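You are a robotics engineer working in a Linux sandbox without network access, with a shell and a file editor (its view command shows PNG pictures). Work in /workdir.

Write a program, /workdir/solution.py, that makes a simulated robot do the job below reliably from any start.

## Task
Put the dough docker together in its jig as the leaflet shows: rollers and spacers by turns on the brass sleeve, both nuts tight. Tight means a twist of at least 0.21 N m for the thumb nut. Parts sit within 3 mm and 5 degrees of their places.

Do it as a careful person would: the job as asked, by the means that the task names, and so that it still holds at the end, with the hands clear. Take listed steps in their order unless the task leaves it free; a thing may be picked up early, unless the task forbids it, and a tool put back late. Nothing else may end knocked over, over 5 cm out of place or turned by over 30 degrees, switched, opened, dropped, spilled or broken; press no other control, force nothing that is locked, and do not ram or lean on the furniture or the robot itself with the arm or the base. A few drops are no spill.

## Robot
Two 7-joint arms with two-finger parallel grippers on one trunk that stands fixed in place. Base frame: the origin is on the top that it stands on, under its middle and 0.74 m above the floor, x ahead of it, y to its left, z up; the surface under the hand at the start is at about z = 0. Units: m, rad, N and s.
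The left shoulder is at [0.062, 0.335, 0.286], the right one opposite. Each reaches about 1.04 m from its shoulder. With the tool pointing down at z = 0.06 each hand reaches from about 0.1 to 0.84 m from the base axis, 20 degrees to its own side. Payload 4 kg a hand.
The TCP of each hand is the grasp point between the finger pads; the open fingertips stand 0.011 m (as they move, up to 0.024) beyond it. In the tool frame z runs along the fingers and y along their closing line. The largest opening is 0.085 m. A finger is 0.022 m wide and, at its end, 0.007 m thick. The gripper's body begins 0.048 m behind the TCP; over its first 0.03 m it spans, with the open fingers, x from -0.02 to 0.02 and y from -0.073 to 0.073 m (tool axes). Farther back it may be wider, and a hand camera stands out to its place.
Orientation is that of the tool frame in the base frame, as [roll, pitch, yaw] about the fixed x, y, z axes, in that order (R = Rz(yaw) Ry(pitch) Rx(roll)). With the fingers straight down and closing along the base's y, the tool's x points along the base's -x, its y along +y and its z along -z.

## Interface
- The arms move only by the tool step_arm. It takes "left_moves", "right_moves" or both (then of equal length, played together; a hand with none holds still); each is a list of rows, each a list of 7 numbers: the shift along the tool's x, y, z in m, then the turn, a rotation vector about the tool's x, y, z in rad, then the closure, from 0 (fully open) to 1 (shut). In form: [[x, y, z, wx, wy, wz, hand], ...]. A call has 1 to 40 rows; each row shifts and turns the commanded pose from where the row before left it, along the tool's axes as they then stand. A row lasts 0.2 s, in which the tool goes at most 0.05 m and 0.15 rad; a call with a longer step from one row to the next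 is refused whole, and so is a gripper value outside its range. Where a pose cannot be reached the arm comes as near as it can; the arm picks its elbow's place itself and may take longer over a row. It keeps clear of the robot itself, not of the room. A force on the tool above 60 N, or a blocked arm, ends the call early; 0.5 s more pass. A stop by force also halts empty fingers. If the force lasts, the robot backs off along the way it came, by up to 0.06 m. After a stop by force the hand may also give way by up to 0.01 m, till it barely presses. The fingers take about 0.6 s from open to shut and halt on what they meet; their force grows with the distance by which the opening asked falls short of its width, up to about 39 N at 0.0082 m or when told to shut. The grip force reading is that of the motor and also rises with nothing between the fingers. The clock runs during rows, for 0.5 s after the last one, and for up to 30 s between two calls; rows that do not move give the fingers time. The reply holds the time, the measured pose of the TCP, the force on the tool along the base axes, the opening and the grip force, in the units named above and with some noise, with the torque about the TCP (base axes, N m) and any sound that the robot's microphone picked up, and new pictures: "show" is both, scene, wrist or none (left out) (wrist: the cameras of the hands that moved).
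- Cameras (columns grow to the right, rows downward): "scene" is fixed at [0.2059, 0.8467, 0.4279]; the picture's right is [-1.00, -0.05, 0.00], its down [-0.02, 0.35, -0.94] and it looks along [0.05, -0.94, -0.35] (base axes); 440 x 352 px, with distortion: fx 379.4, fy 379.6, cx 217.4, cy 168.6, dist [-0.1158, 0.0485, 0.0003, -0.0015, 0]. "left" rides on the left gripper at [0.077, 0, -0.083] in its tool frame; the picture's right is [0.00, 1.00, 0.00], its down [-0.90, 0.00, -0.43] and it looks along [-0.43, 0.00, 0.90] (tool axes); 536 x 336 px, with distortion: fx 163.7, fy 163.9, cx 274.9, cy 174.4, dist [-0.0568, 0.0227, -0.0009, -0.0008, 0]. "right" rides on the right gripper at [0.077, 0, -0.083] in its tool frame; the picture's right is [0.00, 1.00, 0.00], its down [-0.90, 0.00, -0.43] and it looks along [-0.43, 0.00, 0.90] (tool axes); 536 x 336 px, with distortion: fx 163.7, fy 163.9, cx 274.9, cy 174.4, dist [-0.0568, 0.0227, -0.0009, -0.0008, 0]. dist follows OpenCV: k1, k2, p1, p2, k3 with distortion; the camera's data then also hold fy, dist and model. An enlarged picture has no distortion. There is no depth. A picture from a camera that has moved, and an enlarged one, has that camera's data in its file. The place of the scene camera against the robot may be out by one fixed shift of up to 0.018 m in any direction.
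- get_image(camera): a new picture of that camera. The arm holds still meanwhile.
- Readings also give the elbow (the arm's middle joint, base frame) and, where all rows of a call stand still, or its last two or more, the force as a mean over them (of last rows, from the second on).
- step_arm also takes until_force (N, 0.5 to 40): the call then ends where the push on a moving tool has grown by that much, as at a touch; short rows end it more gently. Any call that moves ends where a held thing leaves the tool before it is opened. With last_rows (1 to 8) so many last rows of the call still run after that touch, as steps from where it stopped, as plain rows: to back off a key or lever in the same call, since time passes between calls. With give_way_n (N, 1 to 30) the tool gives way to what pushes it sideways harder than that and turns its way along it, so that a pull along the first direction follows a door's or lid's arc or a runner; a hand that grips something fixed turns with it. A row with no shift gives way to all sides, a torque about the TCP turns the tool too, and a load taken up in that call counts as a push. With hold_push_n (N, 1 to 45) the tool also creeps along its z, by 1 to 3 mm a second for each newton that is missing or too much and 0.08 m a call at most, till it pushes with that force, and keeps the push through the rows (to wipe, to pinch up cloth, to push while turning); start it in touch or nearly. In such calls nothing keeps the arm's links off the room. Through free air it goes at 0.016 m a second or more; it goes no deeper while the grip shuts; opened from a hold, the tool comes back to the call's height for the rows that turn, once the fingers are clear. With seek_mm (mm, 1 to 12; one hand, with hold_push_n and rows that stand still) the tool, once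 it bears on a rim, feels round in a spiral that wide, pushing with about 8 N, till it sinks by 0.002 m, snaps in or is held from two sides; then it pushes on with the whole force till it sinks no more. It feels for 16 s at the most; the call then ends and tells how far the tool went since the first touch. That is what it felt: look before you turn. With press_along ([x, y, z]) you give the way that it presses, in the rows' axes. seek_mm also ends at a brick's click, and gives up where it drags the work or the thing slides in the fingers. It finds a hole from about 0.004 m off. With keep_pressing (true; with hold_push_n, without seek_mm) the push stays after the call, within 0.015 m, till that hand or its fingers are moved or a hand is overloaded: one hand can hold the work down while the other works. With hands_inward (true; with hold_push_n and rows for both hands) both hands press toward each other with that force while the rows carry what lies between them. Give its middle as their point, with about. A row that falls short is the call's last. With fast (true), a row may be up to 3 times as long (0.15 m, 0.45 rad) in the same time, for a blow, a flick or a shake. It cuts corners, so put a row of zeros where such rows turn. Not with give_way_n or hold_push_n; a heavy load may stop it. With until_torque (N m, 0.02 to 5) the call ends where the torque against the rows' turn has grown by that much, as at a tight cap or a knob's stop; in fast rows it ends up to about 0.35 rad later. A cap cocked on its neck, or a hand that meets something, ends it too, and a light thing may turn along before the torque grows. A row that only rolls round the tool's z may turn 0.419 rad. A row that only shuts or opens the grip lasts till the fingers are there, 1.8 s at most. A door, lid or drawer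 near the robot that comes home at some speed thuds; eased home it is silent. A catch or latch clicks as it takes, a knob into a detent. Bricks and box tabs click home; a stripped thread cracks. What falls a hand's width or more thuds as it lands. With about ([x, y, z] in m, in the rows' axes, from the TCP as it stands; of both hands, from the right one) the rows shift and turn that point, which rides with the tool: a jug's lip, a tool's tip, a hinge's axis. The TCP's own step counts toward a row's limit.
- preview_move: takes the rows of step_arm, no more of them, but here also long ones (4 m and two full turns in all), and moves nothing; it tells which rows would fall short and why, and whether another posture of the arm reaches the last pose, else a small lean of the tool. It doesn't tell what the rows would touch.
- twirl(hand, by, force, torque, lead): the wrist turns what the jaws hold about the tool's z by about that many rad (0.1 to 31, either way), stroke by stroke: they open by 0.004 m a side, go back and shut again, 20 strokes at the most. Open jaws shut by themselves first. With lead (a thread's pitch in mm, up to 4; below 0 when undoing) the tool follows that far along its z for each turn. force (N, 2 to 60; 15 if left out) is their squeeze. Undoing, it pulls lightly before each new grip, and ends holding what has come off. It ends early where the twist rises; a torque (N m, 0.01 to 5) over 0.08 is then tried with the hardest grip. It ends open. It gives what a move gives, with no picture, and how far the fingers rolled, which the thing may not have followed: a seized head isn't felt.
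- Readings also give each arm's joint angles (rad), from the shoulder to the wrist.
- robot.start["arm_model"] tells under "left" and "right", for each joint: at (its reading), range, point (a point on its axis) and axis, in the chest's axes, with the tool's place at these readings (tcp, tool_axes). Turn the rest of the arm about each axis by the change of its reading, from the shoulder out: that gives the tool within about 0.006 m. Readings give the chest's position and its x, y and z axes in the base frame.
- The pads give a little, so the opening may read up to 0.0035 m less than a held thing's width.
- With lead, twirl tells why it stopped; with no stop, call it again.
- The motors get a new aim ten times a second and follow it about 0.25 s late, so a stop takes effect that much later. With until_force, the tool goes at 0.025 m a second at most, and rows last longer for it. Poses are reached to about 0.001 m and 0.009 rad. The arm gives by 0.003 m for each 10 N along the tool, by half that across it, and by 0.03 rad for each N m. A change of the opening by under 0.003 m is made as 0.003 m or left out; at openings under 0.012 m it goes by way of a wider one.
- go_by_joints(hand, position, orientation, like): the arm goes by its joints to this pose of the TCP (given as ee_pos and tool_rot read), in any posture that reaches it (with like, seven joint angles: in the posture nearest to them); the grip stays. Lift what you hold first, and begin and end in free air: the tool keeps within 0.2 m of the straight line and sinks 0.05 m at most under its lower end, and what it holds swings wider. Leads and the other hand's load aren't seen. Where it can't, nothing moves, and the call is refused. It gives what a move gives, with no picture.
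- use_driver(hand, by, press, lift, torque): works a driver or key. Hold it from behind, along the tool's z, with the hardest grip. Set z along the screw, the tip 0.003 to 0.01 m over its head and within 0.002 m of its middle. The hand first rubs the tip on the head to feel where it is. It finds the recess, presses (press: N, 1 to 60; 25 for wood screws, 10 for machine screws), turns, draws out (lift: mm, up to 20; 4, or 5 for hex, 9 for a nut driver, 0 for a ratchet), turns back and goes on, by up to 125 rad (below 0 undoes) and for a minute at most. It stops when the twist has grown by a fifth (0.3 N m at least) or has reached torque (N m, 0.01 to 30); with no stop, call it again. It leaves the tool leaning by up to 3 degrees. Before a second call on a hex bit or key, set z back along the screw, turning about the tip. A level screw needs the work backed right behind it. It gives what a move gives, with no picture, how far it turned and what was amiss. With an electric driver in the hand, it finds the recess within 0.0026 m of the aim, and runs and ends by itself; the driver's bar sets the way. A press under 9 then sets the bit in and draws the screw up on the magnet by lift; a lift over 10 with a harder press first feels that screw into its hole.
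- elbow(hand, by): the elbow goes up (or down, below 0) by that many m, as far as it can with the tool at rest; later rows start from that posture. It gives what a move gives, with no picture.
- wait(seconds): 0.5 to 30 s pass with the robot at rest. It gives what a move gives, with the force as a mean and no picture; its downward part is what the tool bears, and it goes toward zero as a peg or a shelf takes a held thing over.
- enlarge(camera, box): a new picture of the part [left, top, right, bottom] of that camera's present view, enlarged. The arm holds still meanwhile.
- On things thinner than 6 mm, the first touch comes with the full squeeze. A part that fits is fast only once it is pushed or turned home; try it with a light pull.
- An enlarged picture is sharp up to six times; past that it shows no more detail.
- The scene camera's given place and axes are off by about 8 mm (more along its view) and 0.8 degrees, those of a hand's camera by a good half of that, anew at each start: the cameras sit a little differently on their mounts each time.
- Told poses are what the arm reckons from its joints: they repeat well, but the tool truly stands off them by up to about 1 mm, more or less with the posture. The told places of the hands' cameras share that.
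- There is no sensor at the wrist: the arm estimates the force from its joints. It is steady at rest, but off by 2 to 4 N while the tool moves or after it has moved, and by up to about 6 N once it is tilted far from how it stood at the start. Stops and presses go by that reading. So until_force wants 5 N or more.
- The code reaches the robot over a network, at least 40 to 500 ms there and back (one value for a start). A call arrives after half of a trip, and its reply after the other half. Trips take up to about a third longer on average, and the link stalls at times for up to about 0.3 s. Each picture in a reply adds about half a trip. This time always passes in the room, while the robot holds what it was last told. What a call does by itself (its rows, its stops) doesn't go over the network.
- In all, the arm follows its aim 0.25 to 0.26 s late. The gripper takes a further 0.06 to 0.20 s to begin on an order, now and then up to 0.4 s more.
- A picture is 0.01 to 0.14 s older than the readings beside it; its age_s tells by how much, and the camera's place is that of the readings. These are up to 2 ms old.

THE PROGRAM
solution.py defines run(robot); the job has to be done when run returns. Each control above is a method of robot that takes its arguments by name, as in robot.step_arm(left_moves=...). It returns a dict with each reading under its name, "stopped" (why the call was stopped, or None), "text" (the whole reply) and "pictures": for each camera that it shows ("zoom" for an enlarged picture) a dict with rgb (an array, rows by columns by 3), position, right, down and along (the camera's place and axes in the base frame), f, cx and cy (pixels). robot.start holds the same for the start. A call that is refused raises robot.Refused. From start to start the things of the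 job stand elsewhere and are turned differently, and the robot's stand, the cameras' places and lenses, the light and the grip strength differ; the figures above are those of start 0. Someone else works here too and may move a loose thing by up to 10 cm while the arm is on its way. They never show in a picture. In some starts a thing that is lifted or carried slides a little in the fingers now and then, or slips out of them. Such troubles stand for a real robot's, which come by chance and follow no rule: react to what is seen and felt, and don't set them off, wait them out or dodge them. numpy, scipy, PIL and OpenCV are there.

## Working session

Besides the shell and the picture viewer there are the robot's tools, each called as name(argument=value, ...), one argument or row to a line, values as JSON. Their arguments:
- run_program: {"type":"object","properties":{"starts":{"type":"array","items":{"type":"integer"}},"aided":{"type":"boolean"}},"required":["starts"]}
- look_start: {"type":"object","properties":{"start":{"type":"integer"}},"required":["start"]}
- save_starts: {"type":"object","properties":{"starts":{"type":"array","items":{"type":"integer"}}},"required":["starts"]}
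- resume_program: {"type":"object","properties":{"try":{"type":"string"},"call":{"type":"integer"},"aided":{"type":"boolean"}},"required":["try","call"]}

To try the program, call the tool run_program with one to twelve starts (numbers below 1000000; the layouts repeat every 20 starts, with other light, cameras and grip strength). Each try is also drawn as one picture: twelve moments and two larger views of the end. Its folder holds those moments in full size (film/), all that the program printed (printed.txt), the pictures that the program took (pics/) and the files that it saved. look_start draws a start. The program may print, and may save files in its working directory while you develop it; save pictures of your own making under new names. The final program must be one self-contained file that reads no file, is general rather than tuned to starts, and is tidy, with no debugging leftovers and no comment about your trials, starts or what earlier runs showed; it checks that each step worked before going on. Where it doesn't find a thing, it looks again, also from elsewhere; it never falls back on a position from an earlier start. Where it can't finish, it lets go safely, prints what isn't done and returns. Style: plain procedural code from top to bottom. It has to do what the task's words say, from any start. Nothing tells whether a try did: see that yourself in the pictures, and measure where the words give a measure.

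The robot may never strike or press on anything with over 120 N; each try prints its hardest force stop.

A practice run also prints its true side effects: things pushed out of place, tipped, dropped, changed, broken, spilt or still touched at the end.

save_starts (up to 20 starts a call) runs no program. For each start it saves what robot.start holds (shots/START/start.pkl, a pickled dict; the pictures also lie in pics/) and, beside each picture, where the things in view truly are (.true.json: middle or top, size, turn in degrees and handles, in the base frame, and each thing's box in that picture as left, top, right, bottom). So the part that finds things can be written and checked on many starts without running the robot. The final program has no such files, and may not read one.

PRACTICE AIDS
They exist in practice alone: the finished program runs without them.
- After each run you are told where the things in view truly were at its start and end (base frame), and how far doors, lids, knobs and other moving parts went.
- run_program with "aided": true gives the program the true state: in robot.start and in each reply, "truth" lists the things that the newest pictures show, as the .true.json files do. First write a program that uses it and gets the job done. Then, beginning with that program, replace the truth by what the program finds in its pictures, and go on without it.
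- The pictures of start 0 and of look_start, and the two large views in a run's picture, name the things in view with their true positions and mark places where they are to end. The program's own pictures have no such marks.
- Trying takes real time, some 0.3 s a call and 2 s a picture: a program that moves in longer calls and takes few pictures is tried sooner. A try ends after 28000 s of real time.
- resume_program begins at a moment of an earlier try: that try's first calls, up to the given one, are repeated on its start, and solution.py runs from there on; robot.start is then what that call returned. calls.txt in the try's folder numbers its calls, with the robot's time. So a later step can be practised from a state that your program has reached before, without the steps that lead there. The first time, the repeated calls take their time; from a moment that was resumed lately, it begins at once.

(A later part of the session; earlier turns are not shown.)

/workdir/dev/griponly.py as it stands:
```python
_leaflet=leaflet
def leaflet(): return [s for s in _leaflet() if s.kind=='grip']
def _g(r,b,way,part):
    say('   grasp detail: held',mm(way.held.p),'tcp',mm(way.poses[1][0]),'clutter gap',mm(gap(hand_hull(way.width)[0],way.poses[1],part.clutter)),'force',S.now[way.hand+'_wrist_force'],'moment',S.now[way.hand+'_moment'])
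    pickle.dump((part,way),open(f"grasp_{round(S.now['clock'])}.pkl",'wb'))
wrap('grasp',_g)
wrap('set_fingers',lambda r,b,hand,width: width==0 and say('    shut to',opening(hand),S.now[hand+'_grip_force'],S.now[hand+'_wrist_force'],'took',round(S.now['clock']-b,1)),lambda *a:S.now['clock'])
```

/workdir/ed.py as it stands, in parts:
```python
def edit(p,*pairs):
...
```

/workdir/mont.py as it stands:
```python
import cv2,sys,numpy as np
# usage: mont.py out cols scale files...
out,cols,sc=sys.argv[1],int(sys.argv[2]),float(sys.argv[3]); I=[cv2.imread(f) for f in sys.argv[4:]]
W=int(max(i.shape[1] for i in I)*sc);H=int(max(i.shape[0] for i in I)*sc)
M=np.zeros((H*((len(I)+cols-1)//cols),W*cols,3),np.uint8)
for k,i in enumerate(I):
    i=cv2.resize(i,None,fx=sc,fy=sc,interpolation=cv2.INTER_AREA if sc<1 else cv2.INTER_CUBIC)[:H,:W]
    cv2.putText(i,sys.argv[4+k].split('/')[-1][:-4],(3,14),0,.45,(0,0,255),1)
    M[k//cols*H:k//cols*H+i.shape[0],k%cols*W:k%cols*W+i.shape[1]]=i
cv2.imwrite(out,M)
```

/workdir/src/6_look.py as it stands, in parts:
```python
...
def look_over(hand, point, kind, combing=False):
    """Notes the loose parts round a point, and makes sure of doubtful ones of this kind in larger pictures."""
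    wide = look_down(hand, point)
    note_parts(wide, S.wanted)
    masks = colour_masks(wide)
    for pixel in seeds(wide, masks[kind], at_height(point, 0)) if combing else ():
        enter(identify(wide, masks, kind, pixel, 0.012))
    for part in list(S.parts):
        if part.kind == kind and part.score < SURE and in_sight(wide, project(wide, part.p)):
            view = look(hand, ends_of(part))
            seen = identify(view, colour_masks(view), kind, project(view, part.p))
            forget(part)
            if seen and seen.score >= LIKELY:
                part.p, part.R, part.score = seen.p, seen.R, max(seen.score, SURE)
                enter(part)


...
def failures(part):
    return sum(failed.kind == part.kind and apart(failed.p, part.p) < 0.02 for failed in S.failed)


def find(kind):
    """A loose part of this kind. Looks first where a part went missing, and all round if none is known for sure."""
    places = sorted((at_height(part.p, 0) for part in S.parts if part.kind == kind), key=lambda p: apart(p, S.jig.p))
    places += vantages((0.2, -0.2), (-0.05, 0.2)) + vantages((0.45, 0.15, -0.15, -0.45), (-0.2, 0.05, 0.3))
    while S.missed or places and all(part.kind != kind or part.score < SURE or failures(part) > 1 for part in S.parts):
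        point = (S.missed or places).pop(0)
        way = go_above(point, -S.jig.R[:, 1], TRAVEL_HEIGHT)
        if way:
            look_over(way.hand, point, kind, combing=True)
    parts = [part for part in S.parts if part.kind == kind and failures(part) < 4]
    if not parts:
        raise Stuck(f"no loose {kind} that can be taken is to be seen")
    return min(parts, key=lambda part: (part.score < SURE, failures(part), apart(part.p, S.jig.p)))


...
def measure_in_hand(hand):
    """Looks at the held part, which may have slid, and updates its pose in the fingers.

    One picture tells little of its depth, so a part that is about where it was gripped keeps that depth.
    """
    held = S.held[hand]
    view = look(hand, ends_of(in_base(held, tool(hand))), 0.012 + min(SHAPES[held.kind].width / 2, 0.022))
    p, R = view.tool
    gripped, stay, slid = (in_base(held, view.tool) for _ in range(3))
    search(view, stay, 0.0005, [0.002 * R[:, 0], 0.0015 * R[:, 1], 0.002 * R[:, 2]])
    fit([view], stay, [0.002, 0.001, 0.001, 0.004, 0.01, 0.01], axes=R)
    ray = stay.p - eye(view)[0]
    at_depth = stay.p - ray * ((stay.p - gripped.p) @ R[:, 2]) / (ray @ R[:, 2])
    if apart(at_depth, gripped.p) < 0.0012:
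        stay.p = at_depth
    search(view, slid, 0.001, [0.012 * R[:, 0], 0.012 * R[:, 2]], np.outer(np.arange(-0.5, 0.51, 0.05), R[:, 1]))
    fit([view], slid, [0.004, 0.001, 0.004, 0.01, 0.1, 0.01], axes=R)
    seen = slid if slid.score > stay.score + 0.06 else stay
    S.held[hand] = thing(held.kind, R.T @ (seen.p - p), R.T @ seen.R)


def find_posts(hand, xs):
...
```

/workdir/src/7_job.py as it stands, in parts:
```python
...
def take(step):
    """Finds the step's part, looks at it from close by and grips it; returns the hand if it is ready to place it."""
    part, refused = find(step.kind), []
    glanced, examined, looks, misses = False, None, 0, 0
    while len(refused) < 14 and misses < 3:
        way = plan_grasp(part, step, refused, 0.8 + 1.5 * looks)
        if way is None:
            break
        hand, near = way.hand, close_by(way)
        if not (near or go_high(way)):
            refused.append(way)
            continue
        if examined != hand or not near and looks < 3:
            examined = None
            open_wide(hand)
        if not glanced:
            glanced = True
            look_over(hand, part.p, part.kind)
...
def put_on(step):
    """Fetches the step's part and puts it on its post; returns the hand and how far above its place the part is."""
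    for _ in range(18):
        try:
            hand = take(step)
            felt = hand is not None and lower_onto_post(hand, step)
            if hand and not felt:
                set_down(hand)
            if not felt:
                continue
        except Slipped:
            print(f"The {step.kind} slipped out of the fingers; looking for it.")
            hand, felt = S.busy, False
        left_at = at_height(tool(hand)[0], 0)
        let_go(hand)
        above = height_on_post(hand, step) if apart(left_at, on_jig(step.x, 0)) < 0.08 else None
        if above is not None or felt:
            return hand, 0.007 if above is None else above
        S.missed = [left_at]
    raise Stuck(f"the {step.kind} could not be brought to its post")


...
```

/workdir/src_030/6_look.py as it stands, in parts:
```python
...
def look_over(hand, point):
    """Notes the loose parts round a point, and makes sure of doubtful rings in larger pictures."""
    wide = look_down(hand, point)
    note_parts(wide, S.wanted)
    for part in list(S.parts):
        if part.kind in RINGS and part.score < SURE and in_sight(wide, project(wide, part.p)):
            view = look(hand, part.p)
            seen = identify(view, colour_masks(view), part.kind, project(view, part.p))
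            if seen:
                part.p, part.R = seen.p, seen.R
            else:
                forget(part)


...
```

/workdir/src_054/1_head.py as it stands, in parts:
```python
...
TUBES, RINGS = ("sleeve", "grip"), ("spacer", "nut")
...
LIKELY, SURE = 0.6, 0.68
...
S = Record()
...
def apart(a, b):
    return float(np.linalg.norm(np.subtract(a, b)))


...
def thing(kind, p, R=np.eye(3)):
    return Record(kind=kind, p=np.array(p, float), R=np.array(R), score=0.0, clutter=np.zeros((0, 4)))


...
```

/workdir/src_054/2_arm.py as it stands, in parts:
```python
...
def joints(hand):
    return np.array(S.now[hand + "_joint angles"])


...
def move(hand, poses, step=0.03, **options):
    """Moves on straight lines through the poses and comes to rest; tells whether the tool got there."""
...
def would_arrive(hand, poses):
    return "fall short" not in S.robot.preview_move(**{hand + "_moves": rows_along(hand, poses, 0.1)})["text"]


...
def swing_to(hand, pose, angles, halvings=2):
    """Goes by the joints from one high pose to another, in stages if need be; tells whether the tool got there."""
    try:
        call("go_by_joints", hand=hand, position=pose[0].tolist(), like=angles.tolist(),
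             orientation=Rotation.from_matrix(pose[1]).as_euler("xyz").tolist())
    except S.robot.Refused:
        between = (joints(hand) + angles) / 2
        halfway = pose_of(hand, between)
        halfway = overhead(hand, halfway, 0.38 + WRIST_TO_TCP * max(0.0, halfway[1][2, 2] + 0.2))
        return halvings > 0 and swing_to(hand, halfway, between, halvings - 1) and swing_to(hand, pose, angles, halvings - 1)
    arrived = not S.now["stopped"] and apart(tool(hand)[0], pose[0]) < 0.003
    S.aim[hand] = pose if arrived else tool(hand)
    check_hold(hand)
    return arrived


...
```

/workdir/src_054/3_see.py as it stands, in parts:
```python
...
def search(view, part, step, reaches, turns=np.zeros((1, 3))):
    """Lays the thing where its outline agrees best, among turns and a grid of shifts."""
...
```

```bash
cd /workdir; cp solution_054.py solution.py; for s in 265 245 225 205; do echo == $s; tail -n +7 runs/058_start$s/log.txt | cut -c1-200; done
```

```text
== 265
127 parts grip[141, -404, 20]T:0.68 nut[217, -328, 15]:0.92 nut[153, -198, 12]:0.87 nut[249, -516, 19]T:0.60 plate[324, -311, 21]:0.92 roller[443, 2, 8]:0.81 roller[400, 329, 8]:0.79 roller[325, 192, 
127 STEP 0 grip at 126.6
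170 examine right grip True [142.8, -418.0, 14.8] moved [0.8, 0.7, 0.8] tilt 89 0.78 clutter 157
179     shut to 0.028 42.8 [1.6, 0.5, 2.5] took 1.7
181   grasp True lean 39 cost 2.55 w 0.028 42.8
181    grasp detail: held [-17.7, 0.0, 5.7] tcp [132.6, -419.0, 30.4] clutter gap 6.7 force [0.2, 0.3, 0.4] moment [-0.28, -0.01, 0.15]
181   high route [0.9, 0.1, -0.9, -1.2, 1.0, 0.6, -0.1]
193   in hand [1.1, -0.4, -0.0] [-0.0, 0.1, 0.1] stay/slid 0.74 0.77 w 0.028
200   SET DOWN
200   TAKE FAILED grip
217   noted new [('grip', [399.7, 100.8, 13.6], 0.74)] gone []
227 examine right grip True [399.6, 100.9, 14.3] moved [-0.1, 0.1, 0.7] tilt 91 0.75 clutter 59
235     shut to 0.028 42.6 [-0.5, -0.9, 0.6] took 1.6
237   grasp True lean 21 cost 1.36 w 0.028 43.0
237    grasp detail: held [22.2, 0.0, 25.9] tcp [420.6, 79.7, 30.8] clutter gap 6.5 force [1.1, 0.3, -0.3] moment [-0.14, 0.16, 0.1]
237   high route [-0.7, -0.2, 0.0, 0.7, -0.6, 0.5, -2.3]
252   in hand [0.2, -0.5, -0.0] [-0.0, 0.0, 0.0] stay/slid 0.81 0.81 w 0.028
252   post [-0.1, 0.1] [0.79]
259     down to 41.3 off [0.7, -0.4] skew [0.3, 0.3, -1.4]
265    ! move short [318.1, -134.9, 330.1] [316.9, -131.3, 330.0] [-0.18, 0.41, 0.03, 2.01, -0.9, 1.67, -0.57]
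271   on post grip -0.2 0.68
273 END cpu 27
== 245
123 STEP 0 grip at 123.1
197   noted new [('grip', [143.2, -419.5, 16.4], 0.69)] gone []
209 examine right grip True [142.6, -418.3, 17.2] moved [-0.5, 1.3, 0.8] tilt 86 0.68 clutter 162
217     shut to 0.0281 42.0 [1.2, 0.8, 0.1] took 1.6
219   grasp True lean 46 cost 2.93 w 0.0281 41.7
219    grasp detail: held [-16.1, 0.0, 2.8] tcp [133.5, -419.2, 30.7] clutter gap 6.1 force [1.0, 0.1, -1.9] moment [-0.09, 0.1, -0.06]
219   high route [0.9, 0.1, -0.9, -1.2, 1.1, 0.6, -0.2]
230   in hand [-5.6, -0.2, 8.1] [0.1, 6.6, -0.1] stay/slid 0.54 0.61 w 0.0281
236   SET DOWN
236   TAKE FAILED grip
254   noted new [('grip', [389.9, 90.9, 21.0], 0.59)] gone []
257   noted new [('grip', [390.8, 93.8, 15.4], 0.55)] gone []
321   noted new [('grip', [390.4, 92.4, 17.3], 0.62)] gone []
326   noted new [('grip', [390.0, 93.4, 16.3], 0.6)] gone []
334   noted new [('grip', [397.5, 69.8, 17.8], 0.54)] gone []
366 END cpu 41
== 225
131 STEP 0 grip at 131.0
180 examine right grip True [142.3, -417.1, 14.8] moved [-0.2, 1.2, 0.7] tilt 89 0.75 clutter 161
183    ! REFUSED go_by_joints right it found no way there; nothing moved [132.2, -418.2, 330.0] [1.3, 0.2, 1.8, 2.0, 0.2, 1.7, -2.5] from [1.0, 0.2, 1.4, 2.0, 0.2, 1.7, -2.6]
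185    ! REFUSED go_by_joints right it found no way there; nothing moved [132.2, -418.2, 330.0] [1.3, 0.2, 1.8, 2.0, 0.2, 1.7, -2.5] from [1.3, 0.3, 2.0, 1.9, 0.2, 1.8, -2.3]
186    ! REFUSED go_by_joints right it found no way there; nothing moved [132.2, -418.2, 330.0] [1.3, 0.2, 1.8, 2.0, 0.2, 1.7, -2.5] from [1.4, 0.4, 2.1, 1.9, 0.2, 1.8, -2.2]
186   plan grip [142.3, -417.1, 14.8] left refused 1
209 examine left grip True [142.2, -417.6, 14.7] moved [-0.1, -0.5, -0.1] tilt 89 0.74 clutter 144
209   plan grip [142.2, -417.6, 14.7] left refused 1
218     shut to 0.0266 43.0 [0.0, -0.5, 0.8] took 1.8
220   grasp True lean 32 cost 8.21 w 0.0266 42.7
220    grasp detail: held [20.0, 0.0, 30.8] tcp [174.0, -409.8, 31.4] clutter gap -4.2 force [-0.3, -2.0, -0.4] moment [-0.02, -0.2, -0.07]
220   high route [0.4, -0.6, 0.1, 1.2, 1.7, -0.1, -1.3]
222    ! move short [162.5, -379.5, 188.9] [139.8, -322.2, 370.0] [1.18, 1.03, -0.07, 0.71, -0.51, 1.32, 2.0]
225    ! step_arm None ['the right upper arm leant on something, up to 9 N'] [158.7, -315.9, 370.8] 
231    ! go_by_joints None ['the right upper arm leant on something, up to 5 N'] [325.7, -115.5, 369.3] 
233   in hand [-1.4, 1.1, -1.3] [-0.0, 0.0, 0.2] stay/slid 0.37 0.4 w 0.0266
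233   post [0.1, -0.0] [0.78]
240     down to 65.0 off [0.7, -0.2] skew [0.5, 1.7, 0.0]
241    ! step_arm None ['heard: thud'] [293.7, -115.9, 141.8] 
264   on post grip None 0.07
277     slide ended [310.8, -115.7, 77.9] [-0.5, 2.6, 9.7]
277   JIGGLED from [310.4, -115.0, 133.6] to [310.8, -115.7, 77.9] None
278    ! move short [310.0, -115.0, 196.2] [310.1, -115.1, 200.0] [1.05, 0.57, -0.01, 1.44, 0.0, 1.13, 2.07]
280   PRESSED
293   on post grip None 0.29
296 END cpu 26
== 205
122 parts grip[140, -407, 16]T:0.71 nut[325, -340, 22]T:0.60 nut[216, -327, 16]:0.91 nut[153, -201, 11]:0.88 plate[326, -309, 21]:0.92 roller[447, 1, 8]:0.80 roller[399, 327, 8]:0.77 roller[325, 189, 
122 STEP 0 grip at 121.6
164 examine right grip True [142.6, -413.6, 18.0] moved [2.2, -6.1, 1.7] tilt 85 0.68 clutter 154
173     shut to 0.0281 28.8 [2.6, -2.7, 0.8] took 1.6
174   grasp True lean 45 cost 2.86 w 0.0281 28.9
174    grasp detail: held [-16.1, 0.0, 2.8] tcp [133.3, -414.9, 31.3] clutter gap 5.9 force [2.9, -3.2, 0.2] moment [0.38, 0.25, -0.46]
174   high route [0.9, 0.1, -0.8, -1.2, 1.1, 0.6, -0.1]
186   in hand [0.6, 0.1, -2.1] [-0.0, -0.1, 0.2] stay/slid 0.67 0.73 w 0.0281
192   SET DOWN
192   TAKE FAILED grip
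210   noted new [('grip', [401.8, 99.4, 14.4], 0.53)] gone []
218 examine right grip True [401.8, 99.0, 14.0] moved [-0.5, 0.1, 2.6] tilt 90 0.77 clutter 58
226     shut to 0.0281 29.4 [2.6, -1.2, -0.9] took 1.4
227   grasp True lean 20 cost 1.36 w 0.0281 28.7
227    grasp detail: held [22.2, 0.0, 25.9] tcp [422.4, 77.8, 30.8] clutter gap 6.6 force [-0.6, -1.9, -1.7] moment [0.36, 0.01, -0.31]
227   high route [-0.6, -0.1, 0.0, 0.4, -0.4, 0.7, -2.3]
242   in hand [0.9, -0.5, 0.0] [0.0, 0.2, -0.1] stay/slid 0.79 0.75 w 0.0281
242   post [-0.4, 1.2] [0.82]
249     down to 42.8 off [0.3, 0.2] skew [0.3, 0.1, -1.5]
254    ! move short [323.9, -129.9, 329.9] [321.1, -126.0, 330.0] [-0.01, 0.58, 0.0, 1.7, -0.76, 1.87, -0.59]
259   on post grip 0.7 0.67
261 END cpu 31
```

```bash
cd /workdir; ls runs/058_start245/o_* runs/058_start225/o_* | tr '\n' ' '; python3 mont.py _m.png 3 0.85 $(ls runs/058_start245/o_*note.jpg | sed -n '2p;3p;4p') $(ls runs/058_start225/o_*ex.jpg | tail -1) runs/058_start225/o_*hand.jpg $(ls runs/058_start225/o_*on.jpg | tail -1); grep -h "on post" runs/0[234][123]_*/log.txt | awk '{k=$4; if($5=="None") n[k]++; else {y[k]++; if(!(k in m)||$6<m[k]) m[k]=$6}} END{for(k in y) print k,y[k],n[k]+0,m[k]}'; grep "on post .* None" runs/0[234][123]_*/log.txt
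```

```text
runs/058_start225/o_0179.5_ex.jpg runs/058_start225/o_0208.9_ex.jpg runs/058_start225/o_0233.3_hand.jpg runs/058_start225/o_0264.1_on.jpg runs/058_start225/o_0292.9_on.jpg runs/058_start245/o_0197.4_note.jpg runs/058_start245/o_0208.8_ex.jpg runs/058_start245/o_0230.3_hand.jpg runs/058_start245/o_0254.3_note.jpg runs/058_start245/o_0257.2_note.jpg runs/058_start245/o_0321.0_note.jpg runs/058_start245/o_0325.5_note.jpg runs/058_start245/o_0333.6_note.jpg spacer 155 19 0.6
nut 126 4 0.54
plate 35 3 0.42
roller 190 17 0.46
grip 32 1 0.66
sleeve 40 9 0.58
runs/022_start61/log.txt:725   on post nut None 0.16
runs/022_start61/log.txt:1128   on post nut None 0.22
runs/022_start61/log.txt:1177   on post nut None 0.19
runs/022_start67/log.txt:908   on post spacer None 0.14
runs/022_start73/log.txt:403   on post roller None 0.21
runs/022_start73/log.txt:752   on post plate None 0.24
runs/022_start76/log.txt:684   on post plate None 0.28
runs/031_start81/log.txt:200   on post sleeve None 0.09
runs/031_start81/log.txt:272   on post sleeve None 0.06
runs/031_start83/log.txt:200   on post sleeve None 0.09
runs/031_start83/log.txt:272   on post sleeve None -0.01
runs/031_start86/log.txt:230   on post sleeve None 0.01
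runs/032_start100/log.txt:174   on post sleeve None -0.01
runs/032_start100/log.txt:270   on post roller None 0.15
runs/032_start100/log.txt:368   on post spacer None 0.13
runs/032_start100/log.txt:568   on post spacer None 0.09
runs/032_start100/log.txt:713   on post roller None 0.2
runs/032_start100/log.txt:818   on post spacer None 0.18
runs/032_start100/log.txt:1050   on post spacer None 0.13
runs/032_start108/log.txt:211   on post sleeve None 0.11
runs/032_start108/log.txt:327   on post roller None 0.14
runs/032_start108/log.txt:450   on post spacer None 0.21
runs/032_start108/log.txt:563   on post roller None 0.23
runs/032_start108/log.txt:742   on post spacer None 0.17
runs/032_start108/log.txt:855   on post roller None 0.19
runs/032_start108/log.txt:973   on post spacer None 0.21
runs/032_start108/log.txt:1166   on post roller None 0.21
runs/032_start108/log.txt:1282   on post spacer None 0.14
runs/032_start108/log.txt:1386   on post roller None 0.19
runs/032_start108/log.txt:1491   on post grip None 0.13
runs/032_start108/log.txt:1617   on post plate None 0.25
runs/032_start109/log.txt:208   on post sleeve None 0.13
runs/032_start109/log.txt:323   on post roller None 0.19
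runs/032_start109/log.txt:450   on post spacer None 0.14
runs/032_start109/log.txt:572   on post roller None 0.23
runs/032_start109/log.txt:688   on post spacer None 0.09
runs/032_start109/log.txt:798   on post roller None 0.2
runs/032_start109/log.txt:927   on post spacer None 0.15
runs/032_start109/log.txt:1043   on post roller None 0.19
runs/032_start109/log.txt:1154   on post spacer None 0.19
runs/032_start111/log.txt:166   on post sleeve None 0.08
runs/032_start111/log.txt:310   on post roller None 0.15
runs/032_start111/log.txt:410   on post spacer None 0.2
runs/032_start111/log.txt:580   on post roller None 0.24
runs/032_start111/log.txt:702   on post spacer None 0.25
runs/032_start111/log.txt:795   on post roller None 0.17
runs/032_start111/log.txt:888   on post spacer None 0.17
runs/032_start111/log.txt:1037   on post roller None 0.17
runs/032_start111/log.txt:1137   on post spacer None 0.18
runs/033_start120/log.txt:346   on post roller None 0.26
runs/041_start210/log.txt:495   on post spacer None 0.14
runs/041_start210/log.txt:1376   on post nut None 0.28
runs/041_start215/log.txt:418   on post spacer None 0.15
```

View /workdir/_m.png

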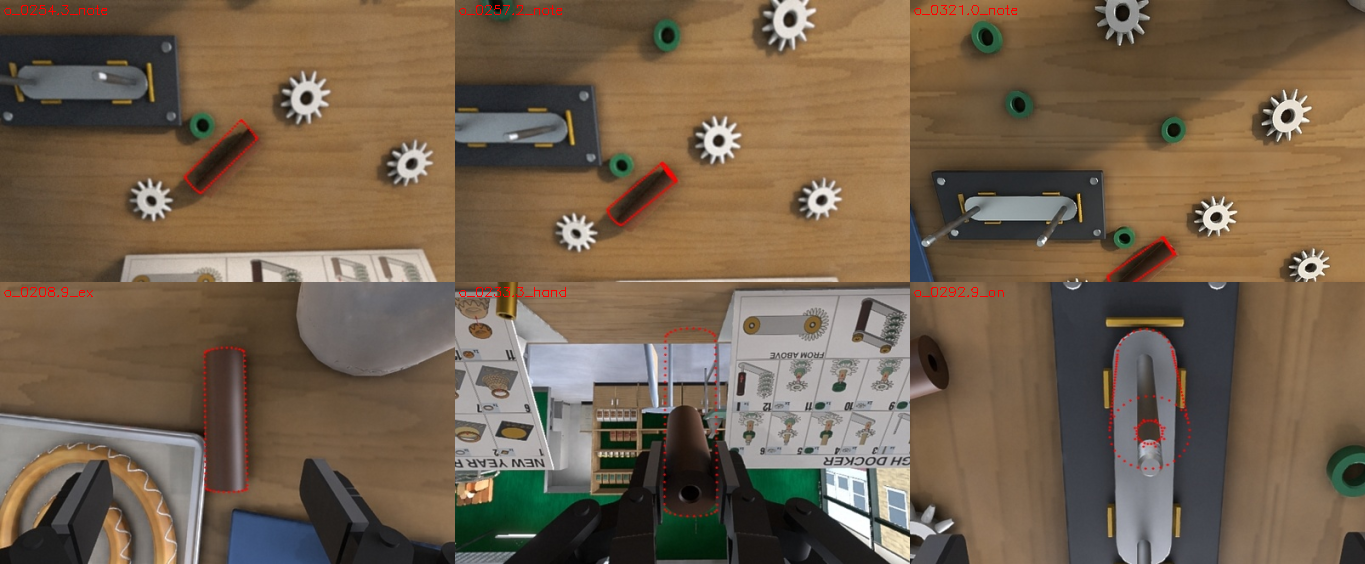

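```bash
cd /workdir; python3 - <<'E'
import glob,re,collections,numpy as np
D=collections.defaultdict(list)
for f in sorted(glob.glob('runs/0[2-5]*/log.txt')):
    kind=None; L=open(f).read().split('\n')
    for i,l in enumerate(L):
        m=re.search(r'STEP \d+ (\w+)',l)
        if m: kind=m.group(1)
        m=re.search(r'stay/slid ([-\d.]+) ([-\d.]+)',l)
        if m and kind: D[kind].append((max(float(m.group(1)),float(m.group(2))),f[5:17].strip('/'),l.split()[0]))
        if re.search('on post \w+ None',l) and not any('SLIPPED' in x for x in L[max(0,i-8):i]) and f[5:8] not in('031','032','034','030'): print(f[5:17],l,'|',L[i-1][:60],'|',L[i+1][:50])
for k,v in D.items():
    v.sort(); print(k,len(v),np.percentile([x[0] for x in v],[5,50]).round(2),v[:7])
E
```

```text
022_start61/ 725   on post nut None 0.16 | 714   NOT LOWERED LOST [334.5, -30.5, 174.2] | 737 examine right nut True [321.3, -426.5, 17.0] m
022_start61/ 1128   on post nut None 0.22 | 1116   NOT LOWERED LOST [252.9, -142.6, 336.8] | 1142   noted new [('nut', [264.3, -192.6, 11.2], 0
022_start61/ 1177   on post nut None 0.19 | 1167   NOT LOWERED LOST [391.1, -152.4, 173.3] | 1188   noted new [('nut', [382.7, -384.1, 20.9], 0
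022_start67/ 908   on post spacer None 0.14 | 898    ! move short [220.3, -139.4, 375.3] [227.6, -137.2, 3 | 920   noted new [('spacer', [251.3, -173.0, 6.0], 
022_start73/ 403   on post roller None 0.21 | 390    ! move short [308.8, -45.8, 379.1] [313.3, -43.6, 378 | 423 examine right roller True [197.1, 171.8, 5.0] 
022_start73/ 752   on post plate None 0.24 | 742   NOT LOWERED LOST [391.0, -111.1, 164.7] | 766   noted new [('plate', [373.7, -334.2, 21.2], 
022_start76/ 684   on post plate None 0.28 | 674   NOT LOWERED LOST [391.6, -110.7, 164.5] | 698   noted new [('plate', [393.5, -336.5, 22.1], 
024_start42/ 240   on post nut None 0.14 | 221   DROPPED nut [357.1, -62.8, 195.0] | 252   noted new [('nut', [519.0, -53.9, 13.3], 0.5
024_start42/ 354   on post nut None 0.08 | 336   DROPPED nut [398.3, -119.8, 195.1] | 369   noted new [('nut', [455.5, -89.9, 11.1], 0.8
024_start42/ 417   on post nut None 0.15 | 400   DROPPED nut [425.5, -90.0, 195.0] | 435   noted new [('nut', [499.5, -8.5, 12.0], 0.76
024_start55/ 170   on post nut None 0.13 | 151   DROPPED nut [424.2, -27.2, 195.0] | 181   noted new [('nut', [721.3, 102.5, 17.9], 0.5
024_start55/ 531   on post nut None 0.14 | 511   DROPPED nut [510.4, -65.3, 194.6] | 544   noted new [('nut', [538.7, -77.6, 15.8], 0.8
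025_start17/ 226   on post nut None 0.05 | 207   DROPPED nut [262.3, 49.2, 195.0] | 236   noted new [('nut', [382.4, 153.9, 15.0], 0.5
025_start30/ 413   on post nut None 0.1 | 391   DROPPED nut [343.7, -114.0, 195.2] | 424   noted new [('nut', [237.5, -319.2, 12.6], 0.
057_start245 306   on post grip None 0.08 | 289     down to 26.4 off [-2.0, 1.3] skew [-0.2, -0.5, -1.3] | 318     slide ended [310.9, -115.0, 145.8] [-0.6, 
057_start245 328   on post grip None 0.17 | 321   PRESSED | 330 END cpu 30
058_start225 264   on post grip None 0.07 | 241    ! step_arm None ['heard: thud'] [293.7, -115.9, 141.8 | 277     slide ended [310.8, -115.7, 77.9] [-0.5, 2
058_start225 293   on post grip None 0.29 | 280   PRESSED | 296 END cpu 26
sleeve 56 [0.76 0.83] [(0.67, '041_start204', '182'), (0.7, '049_start204', '182'), (0.76, '030_start80', '205'), (0.76, '033_start120', '167'), (0.76, '053_start215', '151'), (0.77, '033_start121', '170'), (0.78, '033_start138', '191')]
roller 230 [0.71 0.79] [(0.52, '041_start207', '581'), (0.63, '041_start202', '676'), (0.64, '041_start210', '695'), (0.66, '041_start202', '251'), (0.66, '041_start216', '373'), (0.68, '033_start120', '201'), (0.69, '033_start120', '393')]
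spacer 185 [0.71 0.8 ] [(0.37, '041_start215', '459'), (0.67, '041_start216', '413'), (0.69, '033_start138', '401'), (0.69, '034_start155', '569'), (0.7, '022_start64', '544'), (0.7, '033_start131', '248'), (0.7, '033_start131', '371')]
grip 55 [0.6  0.79] [(0.4, '058_start225', '233'), (0.54, '057_start245', '264'), (0.57, '056_start245', '217'), (0.61, '058_start245', '230'), (0.65, '057_start245', '250'), (0.66, '057_start225', '203'), (0.66, '057_start245', '234')]
plate 34 [0.77 0.82] [(0.75, '033_start138', '702'), (0.77, '030_start82', '768'), (0.77, '033_start131', '658'), (0.78, '034_start140', '989'), (0.79, '022_start73', '793'), (0.79, '033_start122', '662'), (0.79, '033_start128', '656')]
nut 74 [0.48 0.59] [(0.38, '022_start61', '1220'), (0.46, '041_start200', '1001'), (0.47, '033_start138', '743'), (0.47, '041_start202', '821'), (0.48, '041_start203', '637'), (0.49, '022_start74', '1169'), (0.49, '033_start128', '968')]<stdin>:10: SyntaxWarning: invalid escape sequence '\w'
```

```bash
cd /workdir; cat > _e.py <<'E'
from ed import edit
edit('src/2_arm.py',
("""    except S.robot.Refused:
        between =""","""    except S.robot.Refused:
        if apart(joints(hand), angles) < 0.9 and would_arrive(hand, [pose]):
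            return move(hand, [pose])
        between ="""))
edit('src/6_look.py',
("""            if seen and seen.score >= LIKELY:
                part.p, part.R, part.score = seen.p, seen.R, max(seen.score, SURE)
""","""            if seen:
                part.p, part.R, part.score = seen.p, seen.R, max(seen.score, SURE * (seen.score >= LIKELY))
"""),
("""(part.score < SURE, failures(part), apart(part.p, S.jig.p)))""","""(part.score < SURE, failures(part), -min(part.score, SURE), apart(part.p, S.jig.p)))"""),
('''"""Looks at the held part, which may have slid, and updates its pose in the fingers.
''','''"""Looks at the held part, which may have slid, and updates its pose in the fingers; tells if that pose fits.
'''),
("""    S.held[hand] = thing(held.kind, R.T @ (seen.p - p), R.T @ seen.R)
""","""    S.held[hand] = thing(held.kind, R.T @ (seen.p - p), R.T @ seen.R)
    return seen.score > (0.48 if held.kind in TUBES else 0.3)
"""))
edit('src/7_job.py',
("""        if way is None:
            return False
        measure_in_hand(hand)
        if step.kind == "plate":""","""        if way is None or not measure_in_hand(hand):
            return False
        if step.kind == "plate":"""),
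("""        if above is not None or felt:
""","""        if above is not None or felt and step.kind not in TUBES:
"""))
E
python3 _e.py; ./build.sh dev/log.py dev/griponly.py; grep -n -B3 -A12 " 459 \|^459" runs/041_start215/log.txt | cut -c1-150 | head -30
```

```text
1870 lines
56-427   noted new [('spacer', [530.2, -124.1, 16.9], 0.64)] gone []
57-442 examine right spacer True [530.3, -124.7, 14.0] moved [-0.5, -0.6, 0.5] tilt 91 0.68 clutter 174
58-453   grasp True lean 39 cost 1.39 w 0.0273 37.4
59:459   in hand [0.5, 0.8, 0.0] [0.0, -0.0, -0.2] stay/slid 0.37 0.3 w 0.0267
60-466   SET DOWN
61-466   TAKE FAILED spacer
62-475   noted new [('spacer', [249.7, 2.5, 5.9], 0.93)] gone []
63-485 examine right spacer True [398.9, -215.8, 5.0] moved [0.9, 0.3, -0.5] tilt 0 0.92 clutter 0
64-495   grasp True lean 0 cost 0.36 w 0.0276 37.9
65-500   in hand [-0.0, -0.1, -0.0] [0.0, -0.3, 0.0] stay/slid 0.84 0.84 w 0.0276
66-500   post [-0.1, 0.2] [0.89]
67-506     down to 67.3 off [0.4, -0.4] skew [0.5, 0.3, -1.3]
68-514   on post spacer 0.1 0.72
69-514 STEP 7 roller at 514.2
70-526 examine right roller True [179.0, -96.0, 5.0] moved [-0.8, 2.2, -4.1] tilt 0 0.84 clutter 1
71-536   grasp True lean 6 cost 1.01 w 0.0549 37.6
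```

run_program(
  starts=[245,225,185,165],
  aided=true,
)

```text
start 245: the program ran to its end; ended at 361 s after 194 calls; force stops 0; side effects: none; picture: runs/059_start245/film.png
truly, at the start (base frame, m): brass sleeve middle [0.406, -0.265, 0.054], turned -91.0 degrees; wooden grip middle [0.143, -0.418, 0.013], turned 96.0 degrees; pin roller middle [0.204, 0.258, 0.005], turned 168.0 degrees; pin roller middle [0.106, 0.073, 0.005], turned -69.0 degrees; pin roller middle [0.399, 0.329, 0.005], turned -149.0 degrees; pin roller middle [0.446, -0.001, 0.005], turned -60.0 degrees; pin roller middle [0.325, 0.19, 0.005], turned -46.0 degrees; green spacer middle [0.355, 0.07, 0.005], turned -149.0 degrees; green spacer middle [0.218, 0.13, 0.005], turned -128.0 degrees; green spacer middle [0.127, -0.07, 0.005], turned 113.0 degrees; green spacer middle [0.191, -0.047, 0.005], turned -139.0 degrees; side plate middle [0.326, -0.309, 0.021], turned -91.0 degrees; thumb nut middle [0.154, -0.2, 0.007], turned -63.0 degrees; thumb nut middle [0.216, -0.326, 0.015], turned -101.0 degrees; almond ring middle [0.445, -0.492, 0.011], turned -90.0 degrees; blue parts board middle [0.326, -0.309, 0.015], turned -91.0 degrees
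truly, at the end (base frame, m): brass sleeve middle [0.406, -0.265, 0.054], turned -91.0 degrees; wooden grip middle [0.309, -0.116, 0.063], turned -53.0 degrees; pin roller middle [0.204, 0.258, 0.005], turned 168.0 degrees; pin roller middle [0.106, 0.073, 0.005], turned -69.0 degrees; pin roller middle [0.399, 0.329, 0.005], turned -149.0 degrees; pin roller middle [0.446, -0.001, 0.005], turned -60.0 degrees; pin roller middle [0.363, 0.133, 0.005], turned -45.0 degrees; green spacer middle [0.354, 0.067, 0.005], turned -145.0 degrees; green spacer middle [0.218, 0.13, 0.005], turned -128.0 degrees; green spacer middle [0.127, -0.07, 0.005], turned 113.0 degrees; green spacer middle [0.191, -0.047, 0.005], turned -139.0 degrees; side plate middle [0.326, -0.309, 0.021], turned -91.0 degrees; thumb nut middle [0.154, -0.2, 0.007], turned -63.0 degrees; thumb nut middle [0.216, -0.326, 0.015], turned -101.0 degrees; docker frame middle [0.31, -0.06, 0.069], turned -90.0 degrees; blue parts board middle [0.326, -0.309, 0.015], turned -91.0 degrees

start 225: the program ran to its end; ended at 350 s after 182 calls; force stops 0; side effects: none; picture: runs/059_start225/film.png
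truly, at the start (base frame, m): brass sleeve middle [0.406, -0.265, 0.054], turned -91.0 degrees; wooden grip middle [0.143, -0.418, 0.013], turned 96.0 degrees; pin roller middle [0.204, 0.258, 0.005], turned 168.0 degrees; pin roller middle [0.106, 0.073, 0.005], turned -69.0 degrees; pin roller middle [0.399, 0.329, 0.005], turned -149.0 degrees; pin roller middle [0.446, -0.001, 0.005], turned -60.0 degrees; pin roller middle [0.325, 0.19, 0.005], turned -46.0 degrees; green spacer middle [0.355, 0.07, 0.005], turned -149.0 degrees; green spacer middle [0.218, 0.13, 0.005], turned -128.0 degrees; green spacer middle [0.127, -0.07, 0.005], turned 113.0 degrees; green spacer middle [0.191, -0.047, 0.005], turned -139.0 degrees; side plate middle [0.326, -0.309, 0.021], turned -91.0 degrees; thumb nut middle [0.154, -0.2, 0.007], turned -63.0 degrees; thumb nut middle [0.216, -0.326, 0.015], turned -101.0 degrees; docker leaflet middle [0.619, 0.168, 0.133], turned -89.0 degrees; almond ring middle [0.445, -0.492, 0.011], turned -90.0 degrees
truly, at the end (base frame, m): brass sleeve middle [0.406, -0.265, 0.054], turned -91.0 degrees; wooden grip middle [0.309, -0.114, 0.063], turned -171.0 degrees; pin roller middle [0.204, 0.258, 0.005], turned 168.0 degrees; pin roller middle [0.106, 0.073, 0.005], turned -69.0 degrees; pin roller middle [0.399, 0.329, 0.005], turned -149.0 degrees; pin roller middle [0.446, -0.001, 0.005], turned -60.0 degrees; pin roller middle [0.325, 0.19, 0.005], turned -46.0 degrees; green spacer middle [0.355, 0.07, 0.005], turned -149.0 degrees; green spacer middle [0.218, 0.13, 0.005], turned -128.0 degrees; green spacer middle [0.127, -0.07, 0.005], turned 113.0 degrees; green spacer middle [0.191, -0.047, 0.005], turned -139.0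 degrees; side plate middle [0.326, -0.309, 0.021], turned -91.0 degrees; thumb nut middle [0.154, -0.2, 0.007], turned -63.0 degrees; thumb nut middle [0.216, -0.326, 0.015], turned -101.0 degrees; docker frame middle [0.31, -0.06, 0.069], turned -90.0 degrees; blue parts board middle [0.326, -0.309, 0.015], turned -91.0 degrees
The grip slipped out of the fingers; looking for it.

start 185: the program ran to its end; ended at 411 s after 190 calls; force stops 0; side effects: none; picture: runs/059_start185/film.png
truly, at the start (base frame, m): brass sleeve middle [0.406, -0.265, 0.054], turned -91.0 degrees; wooden grip middle [0.143, -0.418, 0.013], turned 96.0 degrees; pin roller middle [0.204, 0.258, 0.005], turned 168.0 degrees; pin roller middle [0.106, 0.073, 0.005], turned -69.0 degrees; pin roller middle [0.399, 0.329, 0.005], turned -149.0 degrees; pin roller middle [0.446, -0.001, 0.005], turned -60.0 degrees; pin roller middle [0.325, 0.19, 0.005], turned -46.0 degrees; green spacer middle [0.355, 0.07, 0.005], turned -149.0 degrees; green spacer middle [0.218, 0.13, 0.005], turned -128.0 degrees; green spacer middle [0.127, -0.07, 0.005], turned 113.0 degrees; green spacer middle [0.191, -0.047, 0.005], turned -139.0 degrees; side plate middle [0.326, -0.309, 0.021], turned -91.0 degrees; thumb nut middle [0.154, -0.2, 0.007], turned -63.0 degrees; thumb nut middle [0.216, -0.326, 0.015], turned -101.0 degrees; docker leaflet middle [0.619, 0.168, 0.133], turned -89.0 degrees; blue parts board middle [0.326, -0.309, 0.015], turned -91.0 degrees
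truly, at the end (base frame, m): brass sleeve middle [0.406, -0.266, 0.054], turned -92.0 degrees; wooden grip middle [0.31, -0.114, 0.063], turned 137.0 degrees; pin roller middle [0.204, 0.258, 0.005], turned 168.0 degrees; pin roller middle [0.106, 0.073, 0.005], turned -69.0 degrees; pin roller middle [0.399, 0.329, 0.005], turned -149.0 degrees; pin roller middle [0.446, -0.001, 0.005], turned -60.0 degrees; pin roller middle [0.325, 0.19, 0.005], turned -46.0 degrees; green spacer middle [0.355, 0.07, 0.005], turned -149.0 degrees; green spacer middle [0.218, 0.13, 0.005], turned -128.0 degrees; green spacer middle [0.127, -0.07, 0.005], turned 113.0 degrees; green spacer middle [0.191, -0.047, 0.005], turned -139.0 degrees; side plate middle [0.325, -0.31, 0.021], turned -91.0 degrees; thumb nut middle [0.154, -0.2, 0.007], turned -63.0 degrees; thumb nut middle [0.215, -0.327, 0.015], turned -101.0 degrees; docker frame middle [0.31, -0.06, 0.069], turned -90.0 degrees; blue parts board middle [0.325, -0.31, 0.015], turned -91.0 degrees

start 165: the program ran to its end; ended at 346 s after 161 calls; force stops 0; side effects: none; picture: runs/059_start165/film.png
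truly, at the start (base frame, m): brass sleeve middle [0.406, -0.265, 0.054], turned -91.0 degrees; wooden grip middle [0.143, -0.418, 0.013], turned 96.0 degrees; pin roller middle [0.204, 0.258, 0.005], turned 168.0 degrees; pin roller middle [0.106, 0.073, 0.005], turned -69.0 degrees; pin roller middle [0.399, 0.329, 0.005], turned -149.0 degrees; pin roller middle [0.446, -0.001, 0.005], turned -60.0 degrees; pin roller middle [0.325, 0.19, 0.005], turned -46.0 degrees; green spacer middle [0.355, 0.07, 0.005], turned -149.0 degrees; green spacer middle [0.218, 0.13, 0.005], turned -128.0 degrees; green spacer middle [0.127, -0.07, 0.005], turned 113.0 degrees; green spacer middle [0.191, -0.047, 0.005], turned -139.0 degrees; side plate middle [0.326, -0.309, 0.021], turned -91.0 degrees; thumb nut middle [0.154, -0.2, 0.007], turned -63.0 degrees; thumb nut middle [0.216, -0.326, 0.015], turned -101.0 degrees; docker leaflet middle [0.619, 0.168, 0.133], turned -89.0 degrees; ring cake leaflet middle [0.623, -0.57, 0.133], turned -90.0 degrees
truly, at the end (base frame, m): brass sleeve middle [0.406, -0.265, 0.054], turned -91.0 degrees; wooden grip middle [0.309, -0.115, 0.063], turned 154.0 degrees; pin roller middle [0.204, 0.258, 0.005], turned 168.0 degrees; pin roller middle [0.106, 0.073, 0.005], turned -69.0 degrees; pin roller middle [0.399, 0.329, 0.005], turned -149.0 degrees; pin roller middle [0.446, -0.001, 0.005], turned -60.0 degrees; pin roller middle [0.325, 0.19, 0.005], turned -46.0 degrees; green spacer middle [0.355, 0.07, 0.005], turned -149.0 degrees; green spacer middle [0.218, 0.13, 0.005], turned -128.0 degrees; green spacer middle [0.127, -0.07, 0.005], turned 113.0 degrees; green spacer middle [0.191, -0.047, 0.005], turned -139.0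 degrees; side plate middle [0.326, -0.309, 0.021], turned -91.0 degrees; thumb nut middle [0.154, -0.2, 0.007], turned -63.0 degrees; thumb nut middle [0.216, -0.326, 0.015], turned -101.0 degrees; docker frame middle [0.31, -0.06, 0.069], turned -90.0 degrees; blue parts board middle [0.326, -0.309, 0.015], turned -91.0 degrees
```

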